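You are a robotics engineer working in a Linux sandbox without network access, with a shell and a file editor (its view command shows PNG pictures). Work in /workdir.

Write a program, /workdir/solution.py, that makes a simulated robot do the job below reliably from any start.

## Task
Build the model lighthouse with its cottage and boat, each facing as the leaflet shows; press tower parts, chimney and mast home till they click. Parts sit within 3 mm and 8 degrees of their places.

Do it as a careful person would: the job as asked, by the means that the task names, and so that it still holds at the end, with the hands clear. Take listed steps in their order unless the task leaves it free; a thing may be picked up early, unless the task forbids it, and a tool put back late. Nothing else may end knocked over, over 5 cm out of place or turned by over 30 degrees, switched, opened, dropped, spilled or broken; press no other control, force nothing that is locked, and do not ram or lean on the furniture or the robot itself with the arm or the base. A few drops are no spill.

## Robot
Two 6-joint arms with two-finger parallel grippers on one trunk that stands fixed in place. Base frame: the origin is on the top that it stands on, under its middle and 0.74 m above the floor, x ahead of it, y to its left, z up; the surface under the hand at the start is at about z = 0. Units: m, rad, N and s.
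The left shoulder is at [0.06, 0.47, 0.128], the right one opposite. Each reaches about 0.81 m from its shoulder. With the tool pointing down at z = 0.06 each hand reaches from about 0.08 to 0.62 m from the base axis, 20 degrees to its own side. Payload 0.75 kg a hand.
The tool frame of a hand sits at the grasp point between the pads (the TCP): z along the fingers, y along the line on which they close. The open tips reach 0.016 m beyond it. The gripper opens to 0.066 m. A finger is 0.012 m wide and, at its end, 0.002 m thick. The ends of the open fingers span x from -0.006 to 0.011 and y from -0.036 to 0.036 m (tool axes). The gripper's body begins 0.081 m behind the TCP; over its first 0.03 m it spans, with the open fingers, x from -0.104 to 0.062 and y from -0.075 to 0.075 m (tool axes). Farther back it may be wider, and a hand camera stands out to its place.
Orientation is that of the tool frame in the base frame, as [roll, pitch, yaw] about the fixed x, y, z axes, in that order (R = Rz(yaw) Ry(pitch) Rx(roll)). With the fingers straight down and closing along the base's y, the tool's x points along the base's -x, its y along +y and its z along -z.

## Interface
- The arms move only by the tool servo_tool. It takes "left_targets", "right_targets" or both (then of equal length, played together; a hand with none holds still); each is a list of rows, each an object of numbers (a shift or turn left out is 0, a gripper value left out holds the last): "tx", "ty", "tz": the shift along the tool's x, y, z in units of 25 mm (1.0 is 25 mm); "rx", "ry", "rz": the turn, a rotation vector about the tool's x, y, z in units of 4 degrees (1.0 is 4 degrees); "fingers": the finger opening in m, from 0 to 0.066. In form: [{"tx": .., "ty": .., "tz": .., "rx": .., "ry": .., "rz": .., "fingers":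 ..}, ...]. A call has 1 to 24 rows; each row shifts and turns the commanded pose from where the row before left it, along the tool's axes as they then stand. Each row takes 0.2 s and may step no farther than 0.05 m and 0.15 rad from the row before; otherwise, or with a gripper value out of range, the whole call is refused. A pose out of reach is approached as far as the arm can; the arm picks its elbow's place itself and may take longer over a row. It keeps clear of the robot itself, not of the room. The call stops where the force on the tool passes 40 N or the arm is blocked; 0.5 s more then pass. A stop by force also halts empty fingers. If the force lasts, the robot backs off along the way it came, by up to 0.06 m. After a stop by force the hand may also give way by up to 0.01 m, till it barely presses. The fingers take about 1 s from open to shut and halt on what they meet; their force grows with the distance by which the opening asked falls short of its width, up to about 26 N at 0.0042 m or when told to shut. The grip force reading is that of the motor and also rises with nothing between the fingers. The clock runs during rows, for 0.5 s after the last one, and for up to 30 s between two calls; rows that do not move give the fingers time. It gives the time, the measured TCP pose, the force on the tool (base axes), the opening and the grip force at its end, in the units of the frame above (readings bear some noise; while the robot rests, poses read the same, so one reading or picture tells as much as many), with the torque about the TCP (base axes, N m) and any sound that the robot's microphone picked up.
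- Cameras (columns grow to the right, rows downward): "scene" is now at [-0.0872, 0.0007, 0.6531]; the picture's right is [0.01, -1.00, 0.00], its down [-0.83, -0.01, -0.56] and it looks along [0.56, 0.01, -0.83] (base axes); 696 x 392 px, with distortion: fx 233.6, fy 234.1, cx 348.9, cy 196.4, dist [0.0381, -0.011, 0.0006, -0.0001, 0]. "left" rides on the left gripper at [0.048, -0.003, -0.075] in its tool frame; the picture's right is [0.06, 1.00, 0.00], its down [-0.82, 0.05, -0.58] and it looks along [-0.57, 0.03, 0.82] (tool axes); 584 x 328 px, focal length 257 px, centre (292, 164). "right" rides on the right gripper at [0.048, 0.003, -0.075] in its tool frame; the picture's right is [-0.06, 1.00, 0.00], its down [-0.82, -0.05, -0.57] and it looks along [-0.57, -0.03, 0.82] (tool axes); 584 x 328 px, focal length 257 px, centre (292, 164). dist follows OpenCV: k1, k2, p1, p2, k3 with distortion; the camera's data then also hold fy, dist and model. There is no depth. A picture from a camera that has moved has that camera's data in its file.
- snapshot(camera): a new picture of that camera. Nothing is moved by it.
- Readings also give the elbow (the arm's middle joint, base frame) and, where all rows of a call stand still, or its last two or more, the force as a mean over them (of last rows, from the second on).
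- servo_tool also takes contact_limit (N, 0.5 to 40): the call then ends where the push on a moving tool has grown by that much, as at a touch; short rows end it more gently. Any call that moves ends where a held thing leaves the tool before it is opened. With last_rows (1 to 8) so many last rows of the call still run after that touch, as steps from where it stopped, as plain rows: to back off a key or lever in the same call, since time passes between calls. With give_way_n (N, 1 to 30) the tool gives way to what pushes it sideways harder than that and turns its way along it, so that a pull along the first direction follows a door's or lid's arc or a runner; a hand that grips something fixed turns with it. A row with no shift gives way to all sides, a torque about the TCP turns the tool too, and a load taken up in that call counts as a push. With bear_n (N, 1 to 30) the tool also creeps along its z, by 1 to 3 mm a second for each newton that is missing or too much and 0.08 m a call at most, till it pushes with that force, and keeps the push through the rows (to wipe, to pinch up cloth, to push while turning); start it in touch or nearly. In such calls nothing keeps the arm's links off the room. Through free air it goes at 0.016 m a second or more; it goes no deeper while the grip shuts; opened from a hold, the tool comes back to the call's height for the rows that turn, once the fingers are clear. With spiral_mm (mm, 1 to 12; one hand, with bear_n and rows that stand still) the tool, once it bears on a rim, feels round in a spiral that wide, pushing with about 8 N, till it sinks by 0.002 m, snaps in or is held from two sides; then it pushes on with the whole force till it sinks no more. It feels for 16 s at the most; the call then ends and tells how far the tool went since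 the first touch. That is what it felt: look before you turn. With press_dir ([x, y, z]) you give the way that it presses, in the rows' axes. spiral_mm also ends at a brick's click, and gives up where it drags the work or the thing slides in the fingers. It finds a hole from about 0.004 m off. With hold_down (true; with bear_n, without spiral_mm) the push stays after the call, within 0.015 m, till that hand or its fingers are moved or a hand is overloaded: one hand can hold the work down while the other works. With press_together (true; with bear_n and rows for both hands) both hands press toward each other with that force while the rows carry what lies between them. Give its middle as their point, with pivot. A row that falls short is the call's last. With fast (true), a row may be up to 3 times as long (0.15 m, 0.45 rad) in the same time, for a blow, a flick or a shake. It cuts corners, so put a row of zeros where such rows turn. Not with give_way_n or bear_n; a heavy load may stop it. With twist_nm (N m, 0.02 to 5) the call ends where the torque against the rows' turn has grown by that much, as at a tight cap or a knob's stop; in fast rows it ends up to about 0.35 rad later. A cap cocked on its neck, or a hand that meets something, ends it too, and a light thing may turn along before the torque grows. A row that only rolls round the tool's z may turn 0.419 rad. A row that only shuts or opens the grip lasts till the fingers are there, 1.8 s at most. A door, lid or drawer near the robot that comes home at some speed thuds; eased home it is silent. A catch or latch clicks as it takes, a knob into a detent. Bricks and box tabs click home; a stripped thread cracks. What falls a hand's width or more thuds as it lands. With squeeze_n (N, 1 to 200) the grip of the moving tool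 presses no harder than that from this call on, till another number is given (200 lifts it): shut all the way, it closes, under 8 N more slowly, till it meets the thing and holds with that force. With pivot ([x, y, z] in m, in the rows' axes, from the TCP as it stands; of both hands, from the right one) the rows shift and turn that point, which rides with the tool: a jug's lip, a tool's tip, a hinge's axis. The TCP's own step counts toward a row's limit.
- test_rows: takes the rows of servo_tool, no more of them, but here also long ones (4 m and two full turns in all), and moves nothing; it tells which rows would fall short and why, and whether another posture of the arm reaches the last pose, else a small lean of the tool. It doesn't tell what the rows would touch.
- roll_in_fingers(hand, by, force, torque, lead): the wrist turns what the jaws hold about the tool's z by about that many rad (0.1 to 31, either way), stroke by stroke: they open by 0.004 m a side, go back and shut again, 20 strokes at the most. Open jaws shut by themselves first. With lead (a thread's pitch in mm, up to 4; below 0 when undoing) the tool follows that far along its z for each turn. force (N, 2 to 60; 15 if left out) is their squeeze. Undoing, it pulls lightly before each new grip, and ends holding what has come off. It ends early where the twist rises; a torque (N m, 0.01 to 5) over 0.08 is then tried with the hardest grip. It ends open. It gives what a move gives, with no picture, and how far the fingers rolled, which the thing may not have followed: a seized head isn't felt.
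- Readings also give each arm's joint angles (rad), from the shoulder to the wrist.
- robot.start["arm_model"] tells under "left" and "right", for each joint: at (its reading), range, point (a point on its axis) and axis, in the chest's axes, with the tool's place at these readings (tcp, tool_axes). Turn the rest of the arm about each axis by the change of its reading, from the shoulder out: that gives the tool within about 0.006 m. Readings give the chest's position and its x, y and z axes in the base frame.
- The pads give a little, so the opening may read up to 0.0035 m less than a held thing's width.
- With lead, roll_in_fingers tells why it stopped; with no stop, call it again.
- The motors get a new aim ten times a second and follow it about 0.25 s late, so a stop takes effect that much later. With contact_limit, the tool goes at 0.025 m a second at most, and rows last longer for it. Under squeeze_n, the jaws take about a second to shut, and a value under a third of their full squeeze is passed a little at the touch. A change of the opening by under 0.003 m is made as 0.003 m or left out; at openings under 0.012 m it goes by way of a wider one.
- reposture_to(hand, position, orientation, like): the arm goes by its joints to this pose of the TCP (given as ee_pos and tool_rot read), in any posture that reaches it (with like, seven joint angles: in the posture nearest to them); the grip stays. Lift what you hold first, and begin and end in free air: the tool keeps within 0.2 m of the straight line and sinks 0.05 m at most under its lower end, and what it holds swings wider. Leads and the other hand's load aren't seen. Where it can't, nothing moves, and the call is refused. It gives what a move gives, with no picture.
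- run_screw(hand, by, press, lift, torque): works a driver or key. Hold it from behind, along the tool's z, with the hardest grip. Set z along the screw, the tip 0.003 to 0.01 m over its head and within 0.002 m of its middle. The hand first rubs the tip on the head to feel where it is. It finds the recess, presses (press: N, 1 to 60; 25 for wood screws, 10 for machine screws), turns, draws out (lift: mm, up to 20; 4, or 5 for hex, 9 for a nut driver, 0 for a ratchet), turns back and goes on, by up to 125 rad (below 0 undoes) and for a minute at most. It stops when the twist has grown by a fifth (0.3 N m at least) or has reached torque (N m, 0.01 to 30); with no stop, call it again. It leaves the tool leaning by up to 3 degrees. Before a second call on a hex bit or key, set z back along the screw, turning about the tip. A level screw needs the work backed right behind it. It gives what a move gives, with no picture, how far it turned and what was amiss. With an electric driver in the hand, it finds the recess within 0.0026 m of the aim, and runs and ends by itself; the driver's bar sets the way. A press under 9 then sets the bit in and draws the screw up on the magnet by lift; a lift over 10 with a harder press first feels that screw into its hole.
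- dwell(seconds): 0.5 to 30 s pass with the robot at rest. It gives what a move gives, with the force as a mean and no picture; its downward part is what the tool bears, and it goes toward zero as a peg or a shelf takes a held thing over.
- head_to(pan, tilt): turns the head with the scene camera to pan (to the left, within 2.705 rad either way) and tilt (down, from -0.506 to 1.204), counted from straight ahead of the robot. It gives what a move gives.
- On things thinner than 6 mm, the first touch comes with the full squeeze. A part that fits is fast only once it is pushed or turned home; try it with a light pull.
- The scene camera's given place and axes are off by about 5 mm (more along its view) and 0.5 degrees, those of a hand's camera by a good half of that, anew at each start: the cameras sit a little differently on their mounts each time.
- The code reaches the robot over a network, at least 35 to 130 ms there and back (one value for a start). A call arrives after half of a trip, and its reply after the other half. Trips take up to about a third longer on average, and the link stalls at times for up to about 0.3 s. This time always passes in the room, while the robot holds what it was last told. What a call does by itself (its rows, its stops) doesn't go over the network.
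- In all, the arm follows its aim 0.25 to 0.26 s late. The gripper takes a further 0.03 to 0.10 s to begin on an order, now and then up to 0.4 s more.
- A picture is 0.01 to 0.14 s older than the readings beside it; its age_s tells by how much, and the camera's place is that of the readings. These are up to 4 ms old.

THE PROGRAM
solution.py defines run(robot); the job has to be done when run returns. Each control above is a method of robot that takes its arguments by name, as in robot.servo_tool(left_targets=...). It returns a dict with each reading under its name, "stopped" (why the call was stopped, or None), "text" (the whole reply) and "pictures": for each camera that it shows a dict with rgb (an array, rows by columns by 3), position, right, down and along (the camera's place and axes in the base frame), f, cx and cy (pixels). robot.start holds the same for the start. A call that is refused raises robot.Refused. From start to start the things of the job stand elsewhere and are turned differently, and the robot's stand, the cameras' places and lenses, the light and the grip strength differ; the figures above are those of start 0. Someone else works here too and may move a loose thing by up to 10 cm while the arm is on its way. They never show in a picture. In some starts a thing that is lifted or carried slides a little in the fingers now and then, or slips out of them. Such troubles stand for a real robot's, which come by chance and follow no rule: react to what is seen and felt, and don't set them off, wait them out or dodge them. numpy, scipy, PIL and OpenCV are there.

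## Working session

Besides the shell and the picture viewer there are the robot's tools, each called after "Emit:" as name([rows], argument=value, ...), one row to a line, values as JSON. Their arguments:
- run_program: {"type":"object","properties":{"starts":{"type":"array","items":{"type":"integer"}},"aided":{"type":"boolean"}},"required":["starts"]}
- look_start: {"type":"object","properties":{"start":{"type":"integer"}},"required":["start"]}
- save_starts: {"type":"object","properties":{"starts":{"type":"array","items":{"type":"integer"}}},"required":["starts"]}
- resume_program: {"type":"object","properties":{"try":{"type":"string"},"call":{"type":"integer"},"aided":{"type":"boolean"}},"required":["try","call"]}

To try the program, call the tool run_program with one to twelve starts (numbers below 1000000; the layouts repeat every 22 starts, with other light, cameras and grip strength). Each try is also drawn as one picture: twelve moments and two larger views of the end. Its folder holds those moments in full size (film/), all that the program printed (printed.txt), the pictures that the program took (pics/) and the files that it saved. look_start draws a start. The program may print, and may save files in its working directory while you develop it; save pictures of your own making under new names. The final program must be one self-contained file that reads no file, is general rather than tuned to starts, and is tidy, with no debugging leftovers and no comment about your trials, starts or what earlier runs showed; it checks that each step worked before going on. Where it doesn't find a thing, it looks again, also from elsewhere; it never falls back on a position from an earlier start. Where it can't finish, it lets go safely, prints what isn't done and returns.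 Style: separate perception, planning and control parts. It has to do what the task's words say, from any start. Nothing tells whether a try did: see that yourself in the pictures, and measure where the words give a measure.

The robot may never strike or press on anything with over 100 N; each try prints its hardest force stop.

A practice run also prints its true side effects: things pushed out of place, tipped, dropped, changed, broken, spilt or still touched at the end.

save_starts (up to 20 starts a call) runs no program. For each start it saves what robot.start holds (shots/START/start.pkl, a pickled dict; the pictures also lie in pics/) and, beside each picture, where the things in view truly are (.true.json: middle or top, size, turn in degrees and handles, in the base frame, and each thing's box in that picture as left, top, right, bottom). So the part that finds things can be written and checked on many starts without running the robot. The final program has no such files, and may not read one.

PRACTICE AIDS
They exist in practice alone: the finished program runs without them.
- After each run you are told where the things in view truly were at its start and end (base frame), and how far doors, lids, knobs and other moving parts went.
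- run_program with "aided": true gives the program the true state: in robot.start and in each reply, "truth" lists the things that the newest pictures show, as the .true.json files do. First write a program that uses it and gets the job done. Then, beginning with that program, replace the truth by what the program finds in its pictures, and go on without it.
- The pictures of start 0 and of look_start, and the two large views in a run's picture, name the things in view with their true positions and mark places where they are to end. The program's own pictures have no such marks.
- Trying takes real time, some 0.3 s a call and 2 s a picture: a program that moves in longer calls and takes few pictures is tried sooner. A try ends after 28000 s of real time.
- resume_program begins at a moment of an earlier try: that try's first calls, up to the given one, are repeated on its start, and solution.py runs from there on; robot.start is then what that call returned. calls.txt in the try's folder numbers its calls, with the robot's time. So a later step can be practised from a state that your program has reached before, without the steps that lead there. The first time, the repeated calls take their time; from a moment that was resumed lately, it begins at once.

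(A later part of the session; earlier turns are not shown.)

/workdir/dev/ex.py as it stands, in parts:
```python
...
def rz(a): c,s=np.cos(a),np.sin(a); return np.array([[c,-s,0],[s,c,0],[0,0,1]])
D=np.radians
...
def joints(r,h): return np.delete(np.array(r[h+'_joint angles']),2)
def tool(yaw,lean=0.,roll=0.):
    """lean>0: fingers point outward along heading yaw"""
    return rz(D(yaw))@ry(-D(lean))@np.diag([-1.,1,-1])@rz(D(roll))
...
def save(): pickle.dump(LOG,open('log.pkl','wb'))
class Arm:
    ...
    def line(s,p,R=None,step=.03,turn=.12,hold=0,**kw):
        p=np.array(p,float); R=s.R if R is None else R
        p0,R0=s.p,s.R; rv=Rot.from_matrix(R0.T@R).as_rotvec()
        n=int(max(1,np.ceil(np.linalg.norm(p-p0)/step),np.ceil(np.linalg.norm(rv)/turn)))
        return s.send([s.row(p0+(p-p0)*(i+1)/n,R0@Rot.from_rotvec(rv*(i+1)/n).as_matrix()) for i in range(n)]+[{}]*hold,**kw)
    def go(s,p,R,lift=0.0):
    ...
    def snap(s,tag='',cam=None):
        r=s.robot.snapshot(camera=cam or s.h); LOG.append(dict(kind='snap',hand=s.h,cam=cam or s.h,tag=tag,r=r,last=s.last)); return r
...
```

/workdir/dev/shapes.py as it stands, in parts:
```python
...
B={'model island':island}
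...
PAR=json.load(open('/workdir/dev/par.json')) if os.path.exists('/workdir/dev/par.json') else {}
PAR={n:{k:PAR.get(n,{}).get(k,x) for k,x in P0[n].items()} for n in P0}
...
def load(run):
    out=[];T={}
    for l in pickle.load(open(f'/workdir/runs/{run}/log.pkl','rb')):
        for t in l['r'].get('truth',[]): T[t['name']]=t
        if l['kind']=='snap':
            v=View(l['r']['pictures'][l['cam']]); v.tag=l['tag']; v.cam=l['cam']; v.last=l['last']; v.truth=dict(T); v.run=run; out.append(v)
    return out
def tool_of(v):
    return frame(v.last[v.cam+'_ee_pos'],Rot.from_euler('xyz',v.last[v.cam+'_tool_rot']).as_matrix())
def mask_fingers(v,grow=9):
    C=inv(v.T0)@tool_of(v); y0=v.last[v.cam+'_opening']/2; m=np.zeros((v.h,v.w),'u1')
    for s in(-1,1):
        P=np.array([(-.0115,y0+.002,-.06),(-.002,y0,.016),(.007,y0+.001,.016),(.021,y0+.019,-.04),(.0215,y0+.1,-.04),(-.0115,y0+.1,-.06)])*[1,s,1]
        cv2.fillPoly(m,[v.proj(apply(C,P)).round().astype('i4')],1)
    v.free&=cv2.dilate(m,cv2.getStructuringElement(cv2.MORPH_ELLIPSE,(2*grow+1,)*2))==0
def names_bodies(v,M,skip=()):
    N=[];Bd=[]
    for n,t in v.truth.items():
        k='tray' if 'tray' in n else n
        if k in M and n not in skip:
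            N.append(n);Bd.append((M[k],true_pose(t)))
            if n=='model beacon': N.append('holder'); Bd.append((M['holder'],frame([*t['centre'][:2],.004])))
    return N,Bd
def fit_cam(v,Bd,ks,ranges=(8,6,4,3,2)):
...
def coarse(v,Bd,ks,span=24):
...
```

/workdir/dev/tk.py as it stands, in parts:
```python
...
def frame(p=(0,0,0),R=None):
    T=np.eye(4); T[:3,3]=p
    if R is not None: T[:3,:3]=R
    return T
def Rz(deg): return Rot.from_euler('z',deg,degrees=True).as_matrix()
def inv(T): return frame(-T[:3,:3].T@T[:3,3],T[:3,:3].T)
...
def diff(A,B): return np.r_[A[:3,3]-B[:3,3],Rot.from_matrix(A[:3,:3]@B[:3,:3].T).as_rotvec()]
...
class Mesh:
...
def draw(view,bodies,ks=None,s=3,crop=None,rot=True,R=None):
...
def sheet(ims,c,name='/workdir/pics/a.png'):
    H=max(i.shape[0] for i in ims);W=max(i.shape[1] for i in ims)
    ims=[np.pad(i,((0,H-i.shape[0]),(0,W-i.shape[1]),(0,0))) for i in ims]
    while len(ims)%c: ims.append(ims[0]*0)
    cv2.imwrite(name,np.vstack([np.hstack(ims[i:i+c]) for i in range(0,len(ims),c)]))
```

```bash
cd /workdir && cut -c1-200 runs/009_start0/printed.txt
```

```text
dn [-3.9 -0.5  4.2] [ 6.1 -3.6  4.5] [  4.7  16.4 -11.5 -16.4  -1.7  14.4] 5.0 
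z 0.02 [-4.2 -0.4  3. ] [ 6.1 -1.6  4.4] [  4.5  16.2 -14.3 -16.1  -0.7  14.1] 5.8 
z 0.02 [-4.2 -0.4  3. ] [ 6.1 -1.6  4.4] [  4.5  16.2 -14.2 -16.1  -0.8  14.1] 6.6 
z 0.02 [-4.2 -0.4  3.1] [ 6.1 -1.6  4.4] [  4.5  16.2 -14.1 -16.1  -0.9  14.1] 7.4 
z 0.02 [-4.2 -0.4  3.1] [ 6.1 -1.6  4.4] [  4.5  16.3 -14.1 -16.1  -0.9  14.1] 8.2 
z 0.02 [-4.2 -0.4  3.1] [ 6.1 -1.6  4.4] [  4.5  16.3 -14.  -16.1  -1.   14.1] 8.9 
z 0.02 [-4.2 -0.4  3.1] [ 6.1 -1.6  4.4] [  4.5  16.3 -14.  -16.1  -1.1  14.1] 9.7 
z 0.02 [-4.2 -0.4  3.1] [ 6.1 -1.6  4.4] [  4.5  16.3 -13.9 -16.1  -1.1  14.1] 10.5 
z 0.02 [-4.2 -0.4  3.2] [ 6.1 -1.6  4.4] [  4.5  16.3 -13.8 -16.1  -1.2  14.1] 11.3 
z 0.02 [-4.2 -0.4  3.2] [ 6.1 -1.6  4.4] [  4.5  16.3 -13.8 -16.1  -1.2  14.1] 12.1 
z 0.02 [-4.2 -0.4  3.2] [ 6.1 -1.6  4.4] [  4.5  16.3 -13.7 -16.1  -1.3  14.1] 12.9 
z 0.20 [-3.8 -0.3  1.4] [6.1 1.4 4.4] [  4.3  13.  -13.6 -15.9  -1.2  13.9] 13.7 
z 0.20 [-3.7 -0.4  1.5] [6.1 1.4 4.4] [  4.5  12.7 -12.9 -16.   -1.6  14.1] 14.4 
z 0.20 [-3.7 -0.4  1.7] [6.1 1.4 4.4] [  4.5  12.8 -12.3 -16.   -2.3  14.1] 15.2 
z 0.20 [-3.3 -0.6  0.4] [6.1 3.4 2.4] [  4.3   9.9 -11.5 -13.7  -2.1  10.8] 16.0 
z 0.20 [-3.3 -0.6  0.6] [6.1 3.4 2.4] [  4.3  10.  -11.  -13.7  -2.7  10.8] 16.8 
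z 0.20 [-3.3 -0.7  0.8] [6.1 3.4 2.4] [  4.5  10.3 -10.7 -13.9  -3.3  11. ] 17.6 
z 0.20 [-3.3 -0.7  1. ] [6.1 3.4 2.4] [  4.5  10.3 -10.1 -13.8  -3.9  11. ] 18.4 
z 0.20 [-2.7 -0.9  0.4] [6.1 5.4 2.4] [  4.9   7.1  -6.5 -14.2  -6.3  11.6] 19.1 
z 0.20 [-2.6 -0.9  0.3] [6.1 5.4 2.4] [  4.9   6.6  -6.1 -14.2  -6.2  11.5] 19.9 
z 0.20 [-2.6 -0.9  0.5] [6.1 5.4 2.4] [  4.9   6.6  -5.5 -14.2  -6.9  11.5] 20.7 
z 0.20 [-1.7 -0.9 -0.1] [6.1 6.4 1.4] [  4.6   3.   -1.7 -12.7  -7.9   9.5] 21.5 
z 0.20 [-1.7 -0.9  0.1] [6.1 6.4 2.4] [  4.9   3.1  -1.1 -14.1  -8.6  11.5] 22.3 
z 0.50 [-1.8 -1.1  0.6] [6.1 6.4 1.4] [  5.1   3.3   0.1 -13.2 -10.1  10.2] 23.1 
z 0.50 [-1.8  0.5  1.3] [6.1 5.4 1.4] [  1.3   4.1   0.9  -9.2 -10.6   4.6] 23.9 
z 0.50 [-1.6  0.7  1.9] [6.1 5.4 1.4] [  1.    3.8   3.3  -8.8 -12.7   3.9] 24.7 
z 0.50 [-1.1  0.4  2.7] [6.1 0.4 1.4] [ 1.5  4.2  3.  -9.6 -7.8  4.9] 25.5 
z 0.50 [-0.6 -0.6  3.5] [ 1.1 -1.6 -2.5] [ 0.9  3.7  5.6  0.7 -7.6 -2.6] 26.3 
z 0.50 [-0.5 -0.6  4. ] [ 1.1 -1.6 -2.5] [ 1.   3.6  7.4  0.6 -9.4 -2.4] 27.1 
z 0.50 [-0.5 -0.6  4.5] [ 1.1 -1.6 -2.5] [  1.    3.7   8.9   0.6 -11.   -2.4] 27.8 
z 0.50 [-0.4 -0.6  5.1] [ 1.1 -3.6 -2.5] [ 1.   4.3  9.1  0.6 -9.8 -2.5] 28.6 
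z 0.50 [-0.1 -0.7  5.1] [ 1.1 -5.6 -2.5] [ 1.2  4.2  8.3  0.2 -6.9 -2. ] 29.5 
z 0.50 [-0.1 -0.6  4.2] [ 1.1 -5.6 -2.5] [ 0.9  4.   5.5  0.5 -3.9 -2.4] 30.3 
z 0.50 [-0.2 -0.5  2.8] [ 1.1 -3.6 -2.5] [ 0.6  3.3  2.9  0.8 -2.5 -2.8] 31.1 
z 0.50 [-0.2 -0.5  3.3] [ 1.1 -3.6 -2.5] [ 0.6  3.5  4.3  0.9 -4.1 -2.9] 31.9 
z 1.00 [ 0.1 -0.4  4. ] [ 1.1 -5.6 -2.5] [ 0.5  3.6  5.5  0.9 -3.5 -3. ] 32.6 
z 1.00 [ 0.1 -0.4  5. ] [ 1.1 -5.6 -2.5] [ 0.5  4.   8.3  1.  -6.6 -3.1] 33.4 
z 1.00 [-1.  -0.8  3. ] [ 1.1  0.4 -2.5] [ 1.3  4.2  4.   0.3 -8.7 -1.9] 34.2 
z 1.00 [-1.  -0.8  4. ] [ 1.1 -1.6 -2.5] [ 1.3  5.5  4.6  0.2 -8.5 -1.9] 35.0 
z 1.00 [-0.1 -0.6  4.4] [ 1.1 -3.6 -2.5] [ 0.9  3.4  8.   0.7 -7.8 -2.6] 35.8 
z 1.00 [-0.3 -0.7  4.5] [ 1.1 -3.6 -2.5] [ 1.1  4.2  7.3  0.4 -7.8 -2.2] 36.6 
z 1.00 [ 0.4 -0.7  4.1] [ 1.1 -1.6 -2.5] [  1.1   1.   11.6   0.6 -10.9  -2.4] 37.4 
z 1.00 [ 0.3 -0.6  4. ] [ 1.1 -3.6 -2.5] [ 0.9  2.1  8.6  0.6 -7.1 -2.5] 38.1 
z 1.00 [ 0.4 -0.6  4.5] [ 1.1 -3.6 -2.5] [ 0.9  1.9 10.7  0.7 -8.9 -2.6] 39.0 
z 1.00 [-0.  -0.2  3.3] [ 1.1 -1.6 -0.5] [ 0.7  2.2  7.1 -1.4 -7.7  0.3] 39.8 
z 1.00 [ 0.3 -0.2  4.6] [ 1.1 -3.6 -0.5] [ 0.8  2.4 10.2 -1.4 -9.   0.4] 40.5 
z 1.00 [-0.1 -0.3  4.8] [ 1.1 -3.6 -0.5] [ 0.9  4.   8.6 -1.6 -9.   0.6] 41.3 
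z 2.00 [ 0.3 -0.6  5.5] [ 1.1 -3.6 -0.5] [  1.6   3.   12.4  -2.3 -11.8   1.6] 42.1 
z 2.00 [-0.2 -0.6  5.2] [ 1.1 -3.6 -2.5] [  0.9   4.7   8.9   0.7 -10.   -2.6] 42.9 
z 2.00 [-0.4 -0.5  5. ] [ 1.1 -5.6 -2.5] [ 0.7  6.   5.3  0.9 -5.7 -2.9] 43.7 
z 2.00 [-0.8 -0.9  5.3] [ 1.1 -5.6 -2.5] [ 1.6  7.8  3.8 -0.2 -5.9 -1.3] 44.5 
z 2.00 [-0.9 -0.7  5.5] [ 1.1 -5.6 -2.5] [ 1.2  8.3  3.7  0.3 -6.4 -2.1] 45.3 
z 2.00 [-0.6 -0.6  5.8] [ 1.1 -5.6 -2.5] [ 1.1  7.6  5.7  0.5 -7.7 -2.3] 46.0 
z 2.00 [-0.5 -0.8  5.7] [ 1.1 -5.6 -3.5] [ 1.2  7.3  5.8  1.5 -7.5 -3.8] 46.8 
z 2.00 [-1.  -0.9  5.1] [ 1.1 -3.6 -3.5] [ 1.3  7.7  4.2  1.5 -8.3 -3.7] 47.6 
z 2.00 [-1. -1.  6.] [ 1.1 -5.6 -3.5] [ 1.5  9.3  4.   1.2 -7.6 -3.3] 48.4 
z 2.00 [-0.6 -0.9  5.8] [ 1.1 -5.6 -3.5] [ 1.4  7.8  5.4  1.4 -7.6 -3.6] 49.2 
z 4.00 [-0.3 -1.3  5.8] [ 1.1 -5.6 -3.5] [ 2.1  7.1  6.5  0.5 -8.  -2.3] 50.0 
z 4.00 [-0.4 -1.   5.3] [ 1.1 -5.6 -3.5] [ 1.5  7.1  4.8  1.3 -6.3 -3.4] 50.8 
z 4.00 [-0.2 -1.   4.9] [ 1.1 -3.6 -3.5] [ 1.4  5.8  6.4  1.5 -8.6 -3.6] 51.5 
z 4.00 [-1.  -0.8  4.5] [ 1.1 -5.6 -2.5] [ 1.5  8.9 -0.6 -0.2 -2.7 -1.4] 52.3 
z 4.00 [-0.2 -0.9  5.1] [ 1.1 -5.6 -2.5] [ 1.6  6.7  4.7 -0.2 -5.9 -1.4] 53.1 
z 4.00 [-0.5 -1.1  5.5] [ 1.1 -3.6 -2.5] [ 2.2  7.6  5.8 -0.8 -9.8 -0.5] 53.9 
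z 4.00 [-0.7 -1.1  5.1] [ 1.1 -5.6 -3.5] [ 1.8  8.8  1.7  1.  -4.8 -3. ] 54.7 
z 4.00 [-0.7 -1.1  6.3] [ 1.1 -5.6 -3.5] [ 1.8 10.   4.   1.2 -8.4 -3.2] 55.5 
4mm in 8 [-0.8 -1.   4. ] [ 1.1 -1.6 -2.5] [ 1.9  6.9  2.6 -0.5 -7.9 -0.9] 57.7 
4mm in 8 [-0.  -0.9  3.7] [ 2.5 -3.6 -1.1] [ 2.5  4.9  3.6 -5.9 -5.1  4.3] 59.9 
4mm in 8 [ 0.1 -0.6  3.6] [ 1.1 -5.6 -2.5] [ 0.9  5.2  1.8  0.8 -1.5 -2.7] 62.0 
4mm in 8 [0.9 0.  3.1] [ 1.1 -5.6 -2.5] [-0.6  2.1  4.9  3.1 -1.3 -5.8] 64.2 
4mm in 8 [0.9 0.2 2.2] [ 2.5 -3.6  0.9] [ 0.7  0.7  5.  -6.9 -2.1  5.5] 66.4 
4mm in 8 [-0.   0.1  2.7] [ 2.5 -3.6  0.9] [ 0.8  4.2  1.3 -7.3 -2.   6. ] 68.6 
4mm in 8 [ 0.  -0.1  2.1] [ 1.1 -5.6 -2.5] [-0.1  4.  -1.5  2.3  3.2 -4.8] 70.8 
4mm in 8 [-0.4 -0.1 -0.1] [ 2.5  0.4 -1.1] [ 0.6  1.1 -1.8 -3.7  0.3  1.3] 73.0 
4mm lim [ 1.  -0.2  2.7] [ 2.5 -5.6 -0.1] [ 1.1  1.7  4.2 -6.8 -0.4  5.2] 73.8 
4mm lim [ 0.4 -0.2  2.4] [ 1.1 -5.6 -1.5] [ 0.3  3.3  0.5 -0.1  1.7 -1.6] 74.5 
4mm lim [ 1.  -0.2  1.6] [ 1.1 -5.6 -1.5] [ 0.2  0.4  2.3 -0.1  2.9 -1.6] 75.3 
4mm lim [ 0.6 -0.4  1.7] [ 1.1 -5.6 -3.5] [ 0.2  2.   0.2  4.   3.5 -6.9] 76.1 
4mm lim [ 0.5 -0.2  1.8] [ 1.1 -5.6 -1.5] [ 0.2  2.2  0.1 -0.2  3.2 -1.6] 76.9 
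4mm lim [ 0.9 -0.   2.4] [ 1.1 -5.6 -1.5] [-0.   2.1  2.5  0.7  1.  -2.6] 77.7 
zero [0.3 0.1 1.3] [ 1.1 -5.6 -1.5] [-0.4  2.1 -1.5  0.9  5.  -3. ] 78.5 
zero [0.3 0.1 1.3] [ 1.1 -5.6 -1.5] [-0.4  2.1 -1.5  0.9  5.  -3. ] 79.2 
zero [0.3 0.1 1.3] [ 1.1 -5.6 -1.5] [-0.4  2.1 -1.5  0.9  5.  -3. ] 80.0 
zero [0.3 0.1 1.3] [ 1.1 -5.6 -1.5] [-0.4  2.1 -1.5  0.9  5.  -3. ] 80.8 
zero [0.3 0.1 1.3] [ 1.1 -5.6 -1.5] [-0.4  2.1 -1.5  0.9  5.  -3. ] 81.6 
roll [0.1 0.2 1.1] [-0.3 -5.6 -0.1] [-0.5  2.4 -2.8  1.   6.  -1.2] 82.4 
roll [0.1 0.2 1.1] [-1.7 -5.6  1.3] [-0.5  2.4 -2.8  1.   6.   0.8] 83.2 
roll [0.1 0.2 1.1] [-3.1 -5.6  2.7] [-0.5  2.4 -2.8  1.   6.   2.8] 84.0 
roll [0.8 1.  1.8] [ 3.8 -8.7  2.7] [ -0.2   2.1  -1.2 -15.    7.6  13.2] 84.8 
roll [0.7 1.1 1.8] [ 3.8 -8.7  5.5] [  0.5   2.3  -1.6 -23.1   7.6  23.4] 85.5 
there and back [0.8 1.4 1.7] [ 3.8 -8.7  7.5] [  0.5   1.8  -1.2 -27.5   7.6  28.9] 86.5 
there and back [0.8 1.4 1.7] [ 3.8 -8.7  7.5] [  0.5   1.8  -1.2 -27.5   7.6  28.9] 87.5 
there and back [0.8 1.4 1.5] [ 3.8 -8.7  7.5] [  0.5   1.5  -1.5 -27.6   8.1  29. ] 88.5 
there and back [0.8 1.4 1.5] [ 3.8 -8.7  7.5] [  0.5   1.5  -1.5 -27.6   8.1  29. ] 89.5 
there and back [0.8 1.4 1.5] [ 3.8 -8.7  7.5] [  0.5   1.5  -1.5 -27.6   8.1  29. ] 90.5 
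```

```bash
cd /workdir && cat > solution.py <<'E'
import sys; sys.path.insert(0,'/workdir/dev')
from ex import *
def run(robot):
    h='right'
    R=Arm(robot,h); R.quiet=True
    R.line([.42,-.33,.2])
    p0,Q0=np.array([.485,-.09,.14]),tool(42,25)
    R.go(p0,Q0)
    R.line(R.p+[0,0,-.04]); R.snap('s')
    for s,n in((.0005,24),(.002,10)):
        for i in range(n): R.line(R.p+[0,0,-s]); R.snap('s')
    for i in range(12): R.line(R.p+rz(D(42))@[0,.0005,0]); R.snap('s')
    save()
E
```

```text
(no output)
```

Emit:
run_program(starts=[0], aided=true)

```text
start 0: the program ran to its end; ended at 45 s after 96 calls; force stops 0; side effects: none; picture: runs/010_start0/film.png
truly, at the start (base frame, m): model island middle [0.52, -0.01, 0.02], turned 90.0 degrees; model beacon middle [0.637, -0.3, 0.02], turned 91.0 degrees; model cottage middle [0.396, 0.059, 0.018], turned -36.0 degrees; cottage roof middle [0.422, 0.295, 0.023], turned -12.0 degrees; model fishing boat middle [0.528, 0.366, 0.018], turned -128.0 degrees; wheelhouse middle [0.603, 0.241, 0.014], turned -98.0 degrees; tower foot middle [0.441, -0.23, 0.028], turned 76.0 degrees; wide red tower ring middle [0.538, -0.384, 0.026], turned 91.0 degrees; wide white tower ring middle [0.631, -0.223, 0.026], turned 91.0 degrees; narrow red tower ring middle [0.532, -0.299, 0.026], turned 91.0 degrees; narrow white tower ring middle [0.638, -0.378, 0.026], turned 91.0 degrees; tower gallery middle [0.438, -0.385, 0.015], turned 91.0 degrees; lantern glass middle [0.437, -0.305, 0.023], turned 91.0 degrees; lantern dome middle [0.536, -0.219, 0.024], turned 91.0 degrees; model chimney middle [0.684, 0.086, 0.007], turned -141.0 degrees; model mast middle [0.627, 0.204, 0.036], turned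 89.0 degrees
truly, at the end (base frame, m): model island middle [0.52, -0.01, 0.02], turned 90.0 degrees; model beacon middle [0.637, -0.3, 0.02], turned 91.0 degrees; model cottage middle [0.396, 0.059, 0.018], turned -36.0 degrees; cottage roof middle [0.422, 0.295, 0.023], turned -12.0 degrees; model fishing boat middle [0.528, 0.366, 0.018], turned -128.0 degrees; wheelhouse middle [0.603, 0.241, 0.014], turned -98.0 degrees; tower foot middle [0.441, -0.23, 0.028], turned 76.0 degrees; wide red tower ring middle [0.538, -0.384, 0.026], turned 91.0 degrees; wide white tower ring middle [0.631, -0.223, 0.026], turned 91.0 degrees; narrow red tower ring middle [0.532, -0.299, 0.026], turned 91.0 degrees; narrow white tower ring middle [0.638, -0.378, 0.026], turned 91.0 degrees; tower gallery middle [0.438, -0.385, 0.015], turned 91.0 degrees; lantern glass middle [0.437, -0.305, 0.023], turned 91.0 degrees; lantern dome middle [0.536, -0.219, 0.024], turned 91.0 degrees; model chimney middle [0.684, 0.086, 0.007], turned -141.0 degrees; model mast middle [0.627, 0.204, 0.036], turned 89.0 degrees
```

```bash
cd /workdir/dev && cat > t8.py <<'E'
from shapes import *
import ex
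Vs=load('010_start0'); M={n:Mesh(B[n](PAR[n])) for n in B}
Y=Rz(42); prev=None
L=[l for l in pickle.load(open('/workdir/runs/010_start0/log.pkl','rb')) if l['kind']=='move'][2:]
for v,l in zip(Vs,L):
    mask_fingers(v); N,Bd=names_bodies(v,M); ks=[N.index('model island')]
    if prev is None: q=coarse(v,Bd,ks,30)
    else: v.T=prev[0]@inv(prev[1])@v.T0
    T0=v.T0; v.T0=v.T.copy(); q=fit_cam(v,Bd,ks,(4,3,2,2)); v.T0=v.T.copy(); q=fit_cam(v,Bd,ks,(2,2)); v.T0=T0
    W=tool_of(v)
    if prev is None: prev=(v.T,v.T0); C=inv(W)@v.T0; first=(v.T@inv(C),W,frame(*l['cmd']),v.T0@inv(C)); sheet([draw(v,Bd,ks,2)],1)
    f=lambda A,Bb:(lambda d:np.r_[Y.T@d[:3],Y.T@d[3:]]*1000)(diff(A,Bb))
    a,b,c,d=f(v.T@inv(C),first[0]),f(W,first[1]),f(frame(*l['cmd']),first[2]),f(v.T0@inv(C),first[3])
    print('cmd',c[:3].round(1),'read',b.round(1),'cam-read',(d-b).round(1),'seen',a.round(1),round(q,2),ex.joints(v.last,'right'))
E
python3 t8.py
```

```text
cmd [0. 0. 0.] read [0. 0. 0. 0. 0. 0.] cam-read [0. 0. 0. 0. 0. 0.] seen [0. 0. 0. 0. 0. 0.] 0.88 [ 0.73   0.485  1.354  0.     0.86  -0.003]
cmd [ 0.   0.  -0.5] read [ 0.1 -0.2 -1.4  0.   0.   0. ] cam-read [-0.   0.4  0.3  0.1  0.3  0. ] seen [ 0.2 -0.  -1.2  0.2  0.9 -0.2] 0.88 [ 0.73   0.489  1.354  0.     0.859 -0.003]
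cmd [ 0.  0. -1.] read [ 0.   0.  -4.8  0.   5.  -0. ] cam-read [ 0.1  0.   0.3 -0.   1.1  0.1] seen [ 0.1  0.  -4.6 -0.3  6.1 -0.6] 0.89 [ 0.73   0.494  1.354  0.     0.857 -0.003]
cmd [ 0.   0.  -1.5] read [ 0.1 -0.1 -4.8  0.   5.  -0. ] cam-read [ 0.1  0.1  0.3 -0.1  1.1  0. ] seen [ 0.1  0.  -4.6 -0.1  6.1 -0.5] 0.88 [ 0.73   0.494  1.354  0.     0.857 -0.003]
cmd [ 0.  0. -2.] read [-0.1 -0.1 -6.   0.   8.  -0. ] cam-read [ 0.1 -0.   0.2 -0.1  0.2  0.1] seen [ 0.1  0.1 -5.8 -0.4  8.  -0.9] 0.88 [ 0.73   0.496  1.354  0.     0.857 -0.003]
cmd [ 0.   0.  -2.5] read [-0.1 -0.1 -6.   0.   8.  -0. ] cam-read [ 0.1 -0.   0.2 -0.1  0.2  0.1] seen [ 0.   0.1 -5.9 -0.4  7.6 -0.6] 0.87 [ 0.73   0.496  1.354  0.     0.857 -0.003]
cmd [ 0.  0. -3.] read [ 0.3 -0.1 -6.3  0.   6.  -0. ] cam-read [ 0.2  0.   0.2 -0.1  0.7  0.1] seen [ 0.5 -0.  -6.1 -0.3  6.5 -0.9] 0.88 [ 0.73   0.497  1.354  0.     0.855 -0.003]
cmd [ 0.   0.  -3.5] read [ 0.4 -0.2 -7.4  0.   8.  -0. ] cam-read [-0.1  0.1  0.4  0.1  0.8  0.3] seen [ 0.4 -0.  -7.2 -0.1  8.1 -0.7] 0.87 [ 0.73   0.499  1.354  0.     0.855 -0.003]
cmd [ 0.  0. -4.] read [ 0.9 -0.2 -7.7  0.   6.  -0. ] cam-read [-0.1  0.  -0.2  0.1  1.7  0. ] seen [ 0.9 -0.1 -7.9 -0.3  6.6 -1.2] 0.87 [ 0.73   0.501  1.354  0.     0.852 -0.003]
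cmd [ 0.   0.  -4.5] read [ 0.5  0.1 -8.4  0.   6.  -0. ] cam-read [ 0.3 -0.3  0.2  0.1  2.2  0. ] seen [ 0.8 -0.1 -8.3 -0.4  7.3 -1. ] 0.87 [ 0.73   0.501  1.354  0.     0.852 -0.003]
cmd [ 0.  0. -5.] read [ 0.9 -0.3 -9.8  0.  10.  -0. ] cam-read [-0.2  0.4  0.  -0.   0.6 -0.1] seen [ 0.7 -0.1 -9.9 -0.3  9.6 -1. ] 0.86 [ 0.73   0.504  1.354  0.     0.852 -0.003]
cmd [ 0.   0.  -5.5] read [ 0.9 -0.3 -9.9  0.  10.  -0. ] cam-read [-0.2  0.4  0.1 -0.   0.6 -0.1] seen [ 0.8 -0.2 -9.8  0.  10.1 -0.8] 0.87 [ 0.73   0.504  1.354  0.     0.852 -0.003]
cmd [ 0.  0. -6.] read [ 0.9 -0.3 -9.9  0.  10.  -0. ] cam-read [-0.2  0.4  0.1 -0.1  0.6 -0.1] seen [ 0.8 -0.1 -9.8 -0.  10.2 -0.9] 0.86 [ 0.73   0.504  1.354  0.     0.852 -0.003]
cmd [ 0.   0.  -6.5] read [  1.3  -0.4 -10.2   0.    8.   -0. ] cam-read [-0.2  0.4  0.1 -0.1  1.4 -0.2] seen [  1.1  -0.1 -10.2  -0.6   9.1  -1.6] 0.88 [ 0.73   0.504  1.354  0.     0.85  -0.003]
cmd [ 0.  0. -7.] read [  1.   -0.2 -11.3   0.   10.   -0. ] cam-read [-0.1  0.2 -0.  -0.1  1.3 -0.2] seen [  1.1  -0.2 -11.2  -0.3  10.7  -1.2] 0.86 [ 0.73   0.506  1.354  0.     0.85  -0.003]
cmd [ 0.   0.  -7.5] read [  1.4  -0.2 -11.6   0.    8.   -0. ] cam-read [ 0.1 -0.1  0.2  0.1  1.1 -0.4] seen [  1.7  -0.3 -11.4   0.3   8.7  -1.2] 0.82 [ 0.73   0.508  1.354  0.     0.846 -0.003]
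cmd [ 0.  0. -8.] read [  1.4  -0.2 -11.6   0.    8.   -0. ] cam-read [ 0.1 -0.1  0.2  0.1  1.1 -0.4] seen [  1.6  -0.3 -11.4   0.3   8.5  -1.1] 0.84 [ 0.73   0.508  1.354  0.     0.846 -0.003]
cmd [ 0.   0.  -8.5] read [  2.3  -0.2 -11.3   0.    3.   -0. ] cam-read [ 0.2  0.   0.2 -0.2  1.1 -0.4] seen [  2.5  -0.4 -11.   -0.6   3.4  -2.8] 0.87 [ 0.73   0.508  1.354  0.     0.841 -0.003]
cmd [ 0.  0. -9.] read [  2.3  -0.2 -12.4   0.    5.   -0. ] cam-read [-0.1  0.2 -0.1  0.   1.2 -0.2] seen [  2.5  -0.3 -12.3  -1.1   5.5  -2.8] 0.86 [ 0.73   0.51   1.354  0.     0.841 -0.003]
cmd [ 0.   0.  -9.5] read [  2.3  -0.  -14.    0.    8.   -0. ] cam-read [-0.1 -0.1  0.4 -0.1  0.8 -0.1] seen [  2.4  -0.3 -13.7  -0.9   8.2  -2.5] 0.86 [ 0.73   0.513  1.354  0.     0.841 -0.003]
cmd [  0.   0. -10.] read [  2.4  -0.  -13.9   0.    7.   -0. ] cam-read [-0.  -0.1  0.4 -0.1  1.1 -0.2] seen [  2.5  -0.3 -13.7  -0.9   7.1  -2.7] 0.87 [ 0.73   0.513  1.354  0.     0.841 -0.003]
cmd [  0.    0.  -10.5] read [  2.8  -0.1 -14.5   0.    7.   -0. ] cam-read [ 0.2 -0.1  0.1 -0.  -0.  -0.2] seen [  2.9  -0.3 -14.2  -1.3   6.6  -3.8] 0.87 [ 0.73   0.513  1.354  0.     0.84  -0.003]
cmd [  0.   0. -11.] read [  2.8  -0.3 -16.8   0.   10.   -0. ] cam-read [-0.1 -0.   0.2 -0.1  0.7 -0.4] seen [  2.8  -0.3 -16.6  -1.5  10.5  -3.5] 0.87 [ 0.73   0.518  1.354  0.     0.84  -0.003]
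cmd [  0.    0.  -11.5] read [  3.3  -0.3 -16.6   0.    8.   -0. ] cam-read [ 0.   0.1  0.2  0.4  0.6 -1. ] seen [  3.3  -0.4 -16.4  -0.9   8.2  -4.6] 0.88 [ 0.73   0.518  1.354  0.     0.836 -0.002]
cmd [  0.   0. -12.] read [  3.3  -0.2 -16.6   2.    8.   -1.1] cam-read [-0.1  0.1  0.2 -0.9  0.6 -1.2] seen [  3.3  -0.3 -16.4  -0.3   8.3  -6.1] 0.87 [0.73  0.518 1.354 0.    0.836 0.   ]
cmd [  0.   0. -14.] read [  4.2   0.  -16.1   1.1   1.   -1.5] cam-read [ 0.   0.   0.3 -0.1  0.8 -0.6] seen [  4.5  -0.3 -15.9  -0.5   1.4  -5.7] 0.86 [0.73  0.518 1.354 0.    0.831 0.   ]
cmd [  0.   0. -16.] read [  3.8   0.1 -18.    1.1   1.   -1.5] cam-read [-0.  -0.   0.2 -0.2  1.3 -0.7] seen [  3.8  -0.3 -17.8  -0.9   2.1  -7. ] 0.87 [0.73  0.518 1.361 0.    0.822 0.   ]
cmd [  0.   0. -18.] read [  4.4   0.1 -19.9   1.8  -0.   -1.1] cam-read [-0.  -0.   0.2 -1.   0.4 -1.5] seen [  4.6  -0.5 -19.7  -0.7   0.2  -7.4] 0.85 [0.73  0.522 1.363 0.    0.817 0.   ]
cmd [  0.   0. -20.] read [  3.8  -0.2 -21.4   0.9   1.   -1.6] cam-read [-0.2  0.2 -0.2 -0.2  1.  -1. ] seen [  3.5  -0.7 -21.1   0.6   0.8  -4.4] 0.76 [0.73  0.522 1.368 0.    0.812 0.   ]
cmd [  0.   0. -22.] read [  4.5   0.  -22.8   1.1  -2.   -1.5] cam-read [-0.1 -0.1  0.1 -0.4  1.4 -1. ] seen [  3.2   0.4 -19.9   4.    7.8 -10.9] 0.65 [0.73  0.525 1.368 0.    0.806 0.   ]
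cmd [  0.   0. -24.] read [  4.5  -0.  -25.2   2.    1.   -1.1] cam-read [ 0.1 -0.1  0.1 -1.   0.6 -1.6] seen [  3.5   0.2 -22.4   4.6  10.  -11. ] 0.66 [0.73  0.529 1.368 0.    0.805 0.   ]
cmd [  0.   0. -26.] read [  5.1  -0.  -26.6   1.8  -2.   -1.1] cam-read [-0.  -0.1 -0.  -1.1  1.  -1.6] seen [  5.    0.4 -24.5  14.   -0.3   2.6] 0.46 [0.73  0.531 1.372 0.    0.798 0.   ]
cmd [  0.   0. -28.] read [  5.2  -0.2 -30.2   1.8  -1.   -1.1] cam-read [ 0.   0.2  0.2 -1.1  2.3 -1.7] seen [  4.6   2.1 -25.3  12.2  14.1 -11.4] 0.46 [ 0.73   0.538  1.372 -0.002  0.792  0.   ]
cmd [  0.   0. -30.] read [  4.7  -0.3 -32.8   1.8  -1.   -2.1] cam-read [ 0.1  0.2  0.1 -1.2  0.7 -0.9] seen [  4.1   2.4 -28.2   9.9  12.5 -13.2] 0.48 [ 0.73   0.538  1.381 -0.002  0.782  0.   ]
cmd [  0.   0. -32.] read [  4.6  -0.1 -34.9   1.8   3.   -3.1] cam-read [ 0.  -0.1  0.  -1.   0.7  0.1] seen [  4.    2.5 -30.4  10.5  15.3 -12.7] 0.49 [ 0.73   0.541  1.381 -0.002  0.782  0.   ]
cmd [ -0.    0.5 -32. ] read [  4.6  -0.1 -34.9   1.8   3.   -3.1] cam-read [ 0.  -0.1  0.  -1.1  0.7  0.1] seen [  3.5   2.  -30.4  10.6  15.1 -12.9] 0.47 [ 0.73   0.541  1.381 -0.002  0.782  0.   ]
cmd [ -0.   1. -32.] read [  4.6  -0.1 -34.9   1.8   3.   -3.1] cam-read [ 0.  -0.1  0.  -1.   0.7  0.2] seen [  3.9   2.4 -30.4  10.3  15.4 -12.9] 0.47 [ 0.73   0.541  1.381 -0.002  0.782  0.   ]
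cmd [ -0.    1.5 -32. ] read [  4.6   0.9 -34.9   1.8   3.   -1.1] cam-read [ 0.1 -0.1  0.  -0.8  0.6 -0.9] seen [  3.6   3.2 -30.3  10.4  15.6 -11.3] 0.46 [ 0.731  0.541  1.381 -0.002  0.782  0.002]
cmd [ -0.   2. -32.] read [  4.6   0.9 -34.9   1.8   3.   -1.1] cam-read [ 0.1 -0.1  0.  -0.8  0.6 -0.9] seen [  3.8   3.5 -30.2  10.5  16.3 -11.8] 0.47 [ 0.731  0.541  1.381 -0.002  0.782  0.002]
cmd [ -0.    2.5 -32. ] read [  4.6   0.9 -34.9   1.8   3.   -1.1] cam-read [ 0.1 -0.1  0.  -0.8  0.6 -0.9] seen [  4.    3.6 -30.3  11.   15.6 -11.6] 0.47 [ 0.731  0.541  1.381 -0.002  0.782  0.002]
cmd [ -0.   3. -32.] read [  4.5   1.2 -35.    1.8   3.   -1.1] cam-read [ 0.2 -0.1  0.  -0.5  0.9 -1.1] seen [  4.    4.2 -30.4  10.   16.  -12.3] 0.47 [ 0.731  0.541  1.381 -0.002  0.782  0.002]
cmd [ -0.    3.5 -32. ] read [  4.5   1.6 -35.1   1.8   3.   -1.1] cam-read [ 0.2 -0.1 -0.  -0.5  1.  -1. ] seen [  3.5   4.  -30.5  12.   15.8 -11.4] 0.46 [ 0.733  0.543  1.381 -0.002  0.782  0.003]
cmd [ -0.   4. -32.] read [  4.6   3.4 -35.4   1.8   3.   -1.1] cam-read [ 0.  -0.1  0.3 -0.5  1.1  0. ] seen [  3.6   6.1 -30.3  11.2  17.3 -11.3] 0.47 [ 0.737  0.543  1.381 -0.003  0.782  0.007]
cmd [ -0.    4.5 -32. ] read [  4.6   3.4 -35.4   1.8   3.   -1.1] cam-read [ 0.1 -0.1  0.3 -0.6  1.   0.1] seen [  3.7   6.3 -30.4  10.3  16.8 -11.6] 0.49 [ 0.737  0.543  1.381 -0.003  0.782  0.007]
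cmd [ -0.   5. -32.] read [  4.6   3.4 -35.4   1.8   3.   -1.1] cam-read [ 0.1 -0.1  0.3 -0.6  1.   0.1] seen [  3.9   6.5 -30.5  10.4  16.5 -11.2] 0.48 [ 0.737  0.543  1.381 -0.003  0.782  0.007]
cmd [ -0.    5.5 -32. ] read [  4.6   3.4 -35.4   1.8   3.   -1.1] cam-read [ 0.1 -0.1  0.3 -0.6  1.   0.1] seen [  3.3   5.8 -30.4  11.3  17.2 -11.1] 0.48 [ 0.737  0.543  1.381 -0.003  0.782  0.007]
cmd [ -0.   6. -32.] read [  4.5   4.7 -35.3   1.8   3.   -1.1] cam-read [ 0.1  0.  -0.2 -0.2  0.8  0.2] seen [  3.5   7.6 -30.2  11.2  18.  -10.9] 0.47 [ 0.738  0.543  1.381 -0.005  0.782  0.01 ]
```

```bash
cd /workdir/dev && cat > t8b.py <<'E'
from shapes import *
import ex
Vs=load('010_start0'); M={n:Mesh(B[n](PAR[n])) for n in B}
ims=[];prev=None
for i in(0,26,34):
    v=Vs[i]; mask_fingers(v); N,Bd=names_bodies(v,M); ks=[N.index('model island')]
    if prev is None: q=coarse(v,Bd,ks,30); prev=(v.T,v.T0)
    else: v.T=prev[0]@inv(prev[1])@v.T0
    ims.append(draw(v,Bd,ks,1.6))
ims.append(cv2.resize(v.rgb[::-1,::-1,::-1],None,fx=1.6,fy=1.6,interpolation=cv2.INTER_CUBIC))
sheet(ims,2)
E
python3 t8b.py
```

```text
(no output)
```

View /workdir/pics/a.png

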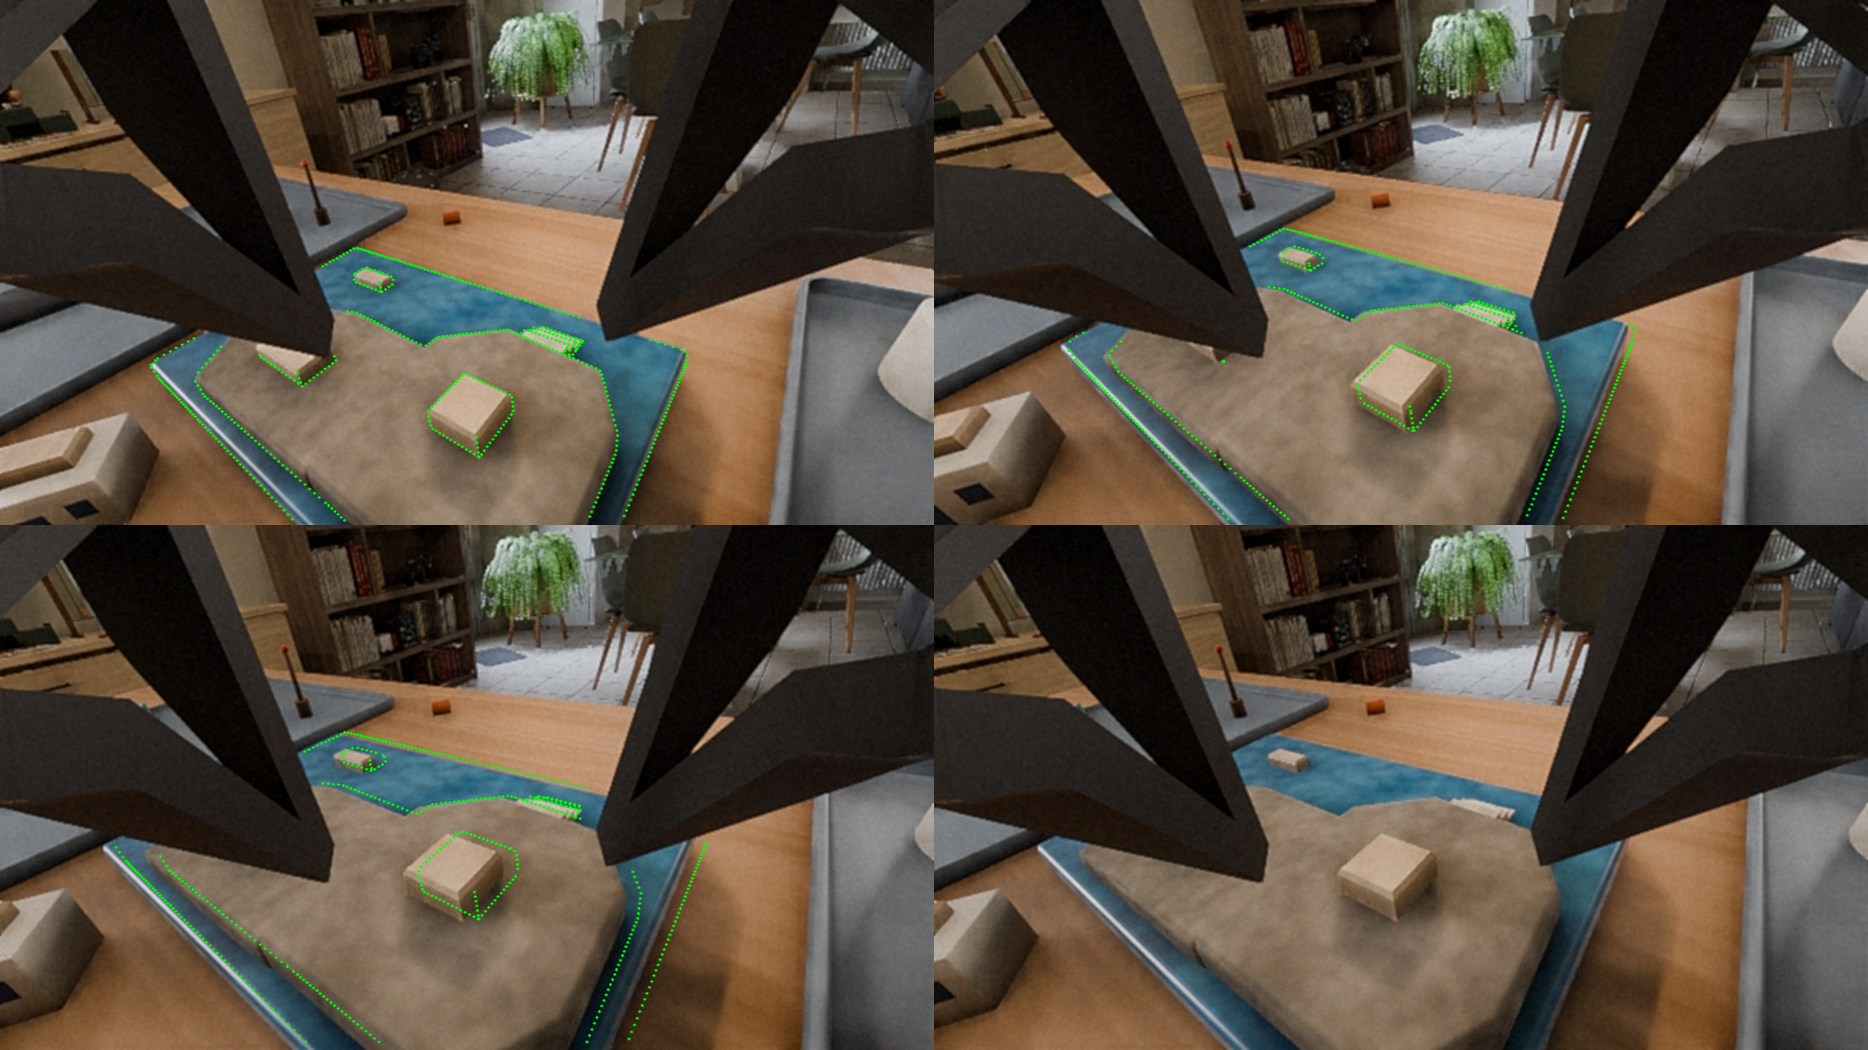

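```bash
cd /workdir/dev && cat > t9.py <<'E'
from shapes import *
Vs=[v for v in load('006_start0') if v.tag in('fingers','hand')]
print([(v.cam,v.tag,v.last[v.cam+'_opening'] if v.cam!='scene' else 0) for v in Vs])
ims=[]
for v in [v for v in Vs if v.cam=='right' and v.tag=='fingers'][:4]:
    im=(255*(v.rgb[::-1,::-1,::-1]/255.)**.55).astype('u1'); ims.append(cv2.resize(im,None,fx=1.6,fy=1.6,interpolation=cv2.INTER_CUBIC))
sheet(ims,2)
E
python3 t9.py
```

```text
[('left', 'fingers', 0.045), ('left', 'fingers', 0.03), ('left', 'fingers', 0.012), ('left', 'fingers', 0.0), ('left', 'fingers', 0.066), ('right', 'fingers', 0.045), ('right', 'fingers', 0.03), ('right', 'fingers', 0.012), ('right', 'fingers', 0.0), ('right', 'fingers', 0.066)]
```

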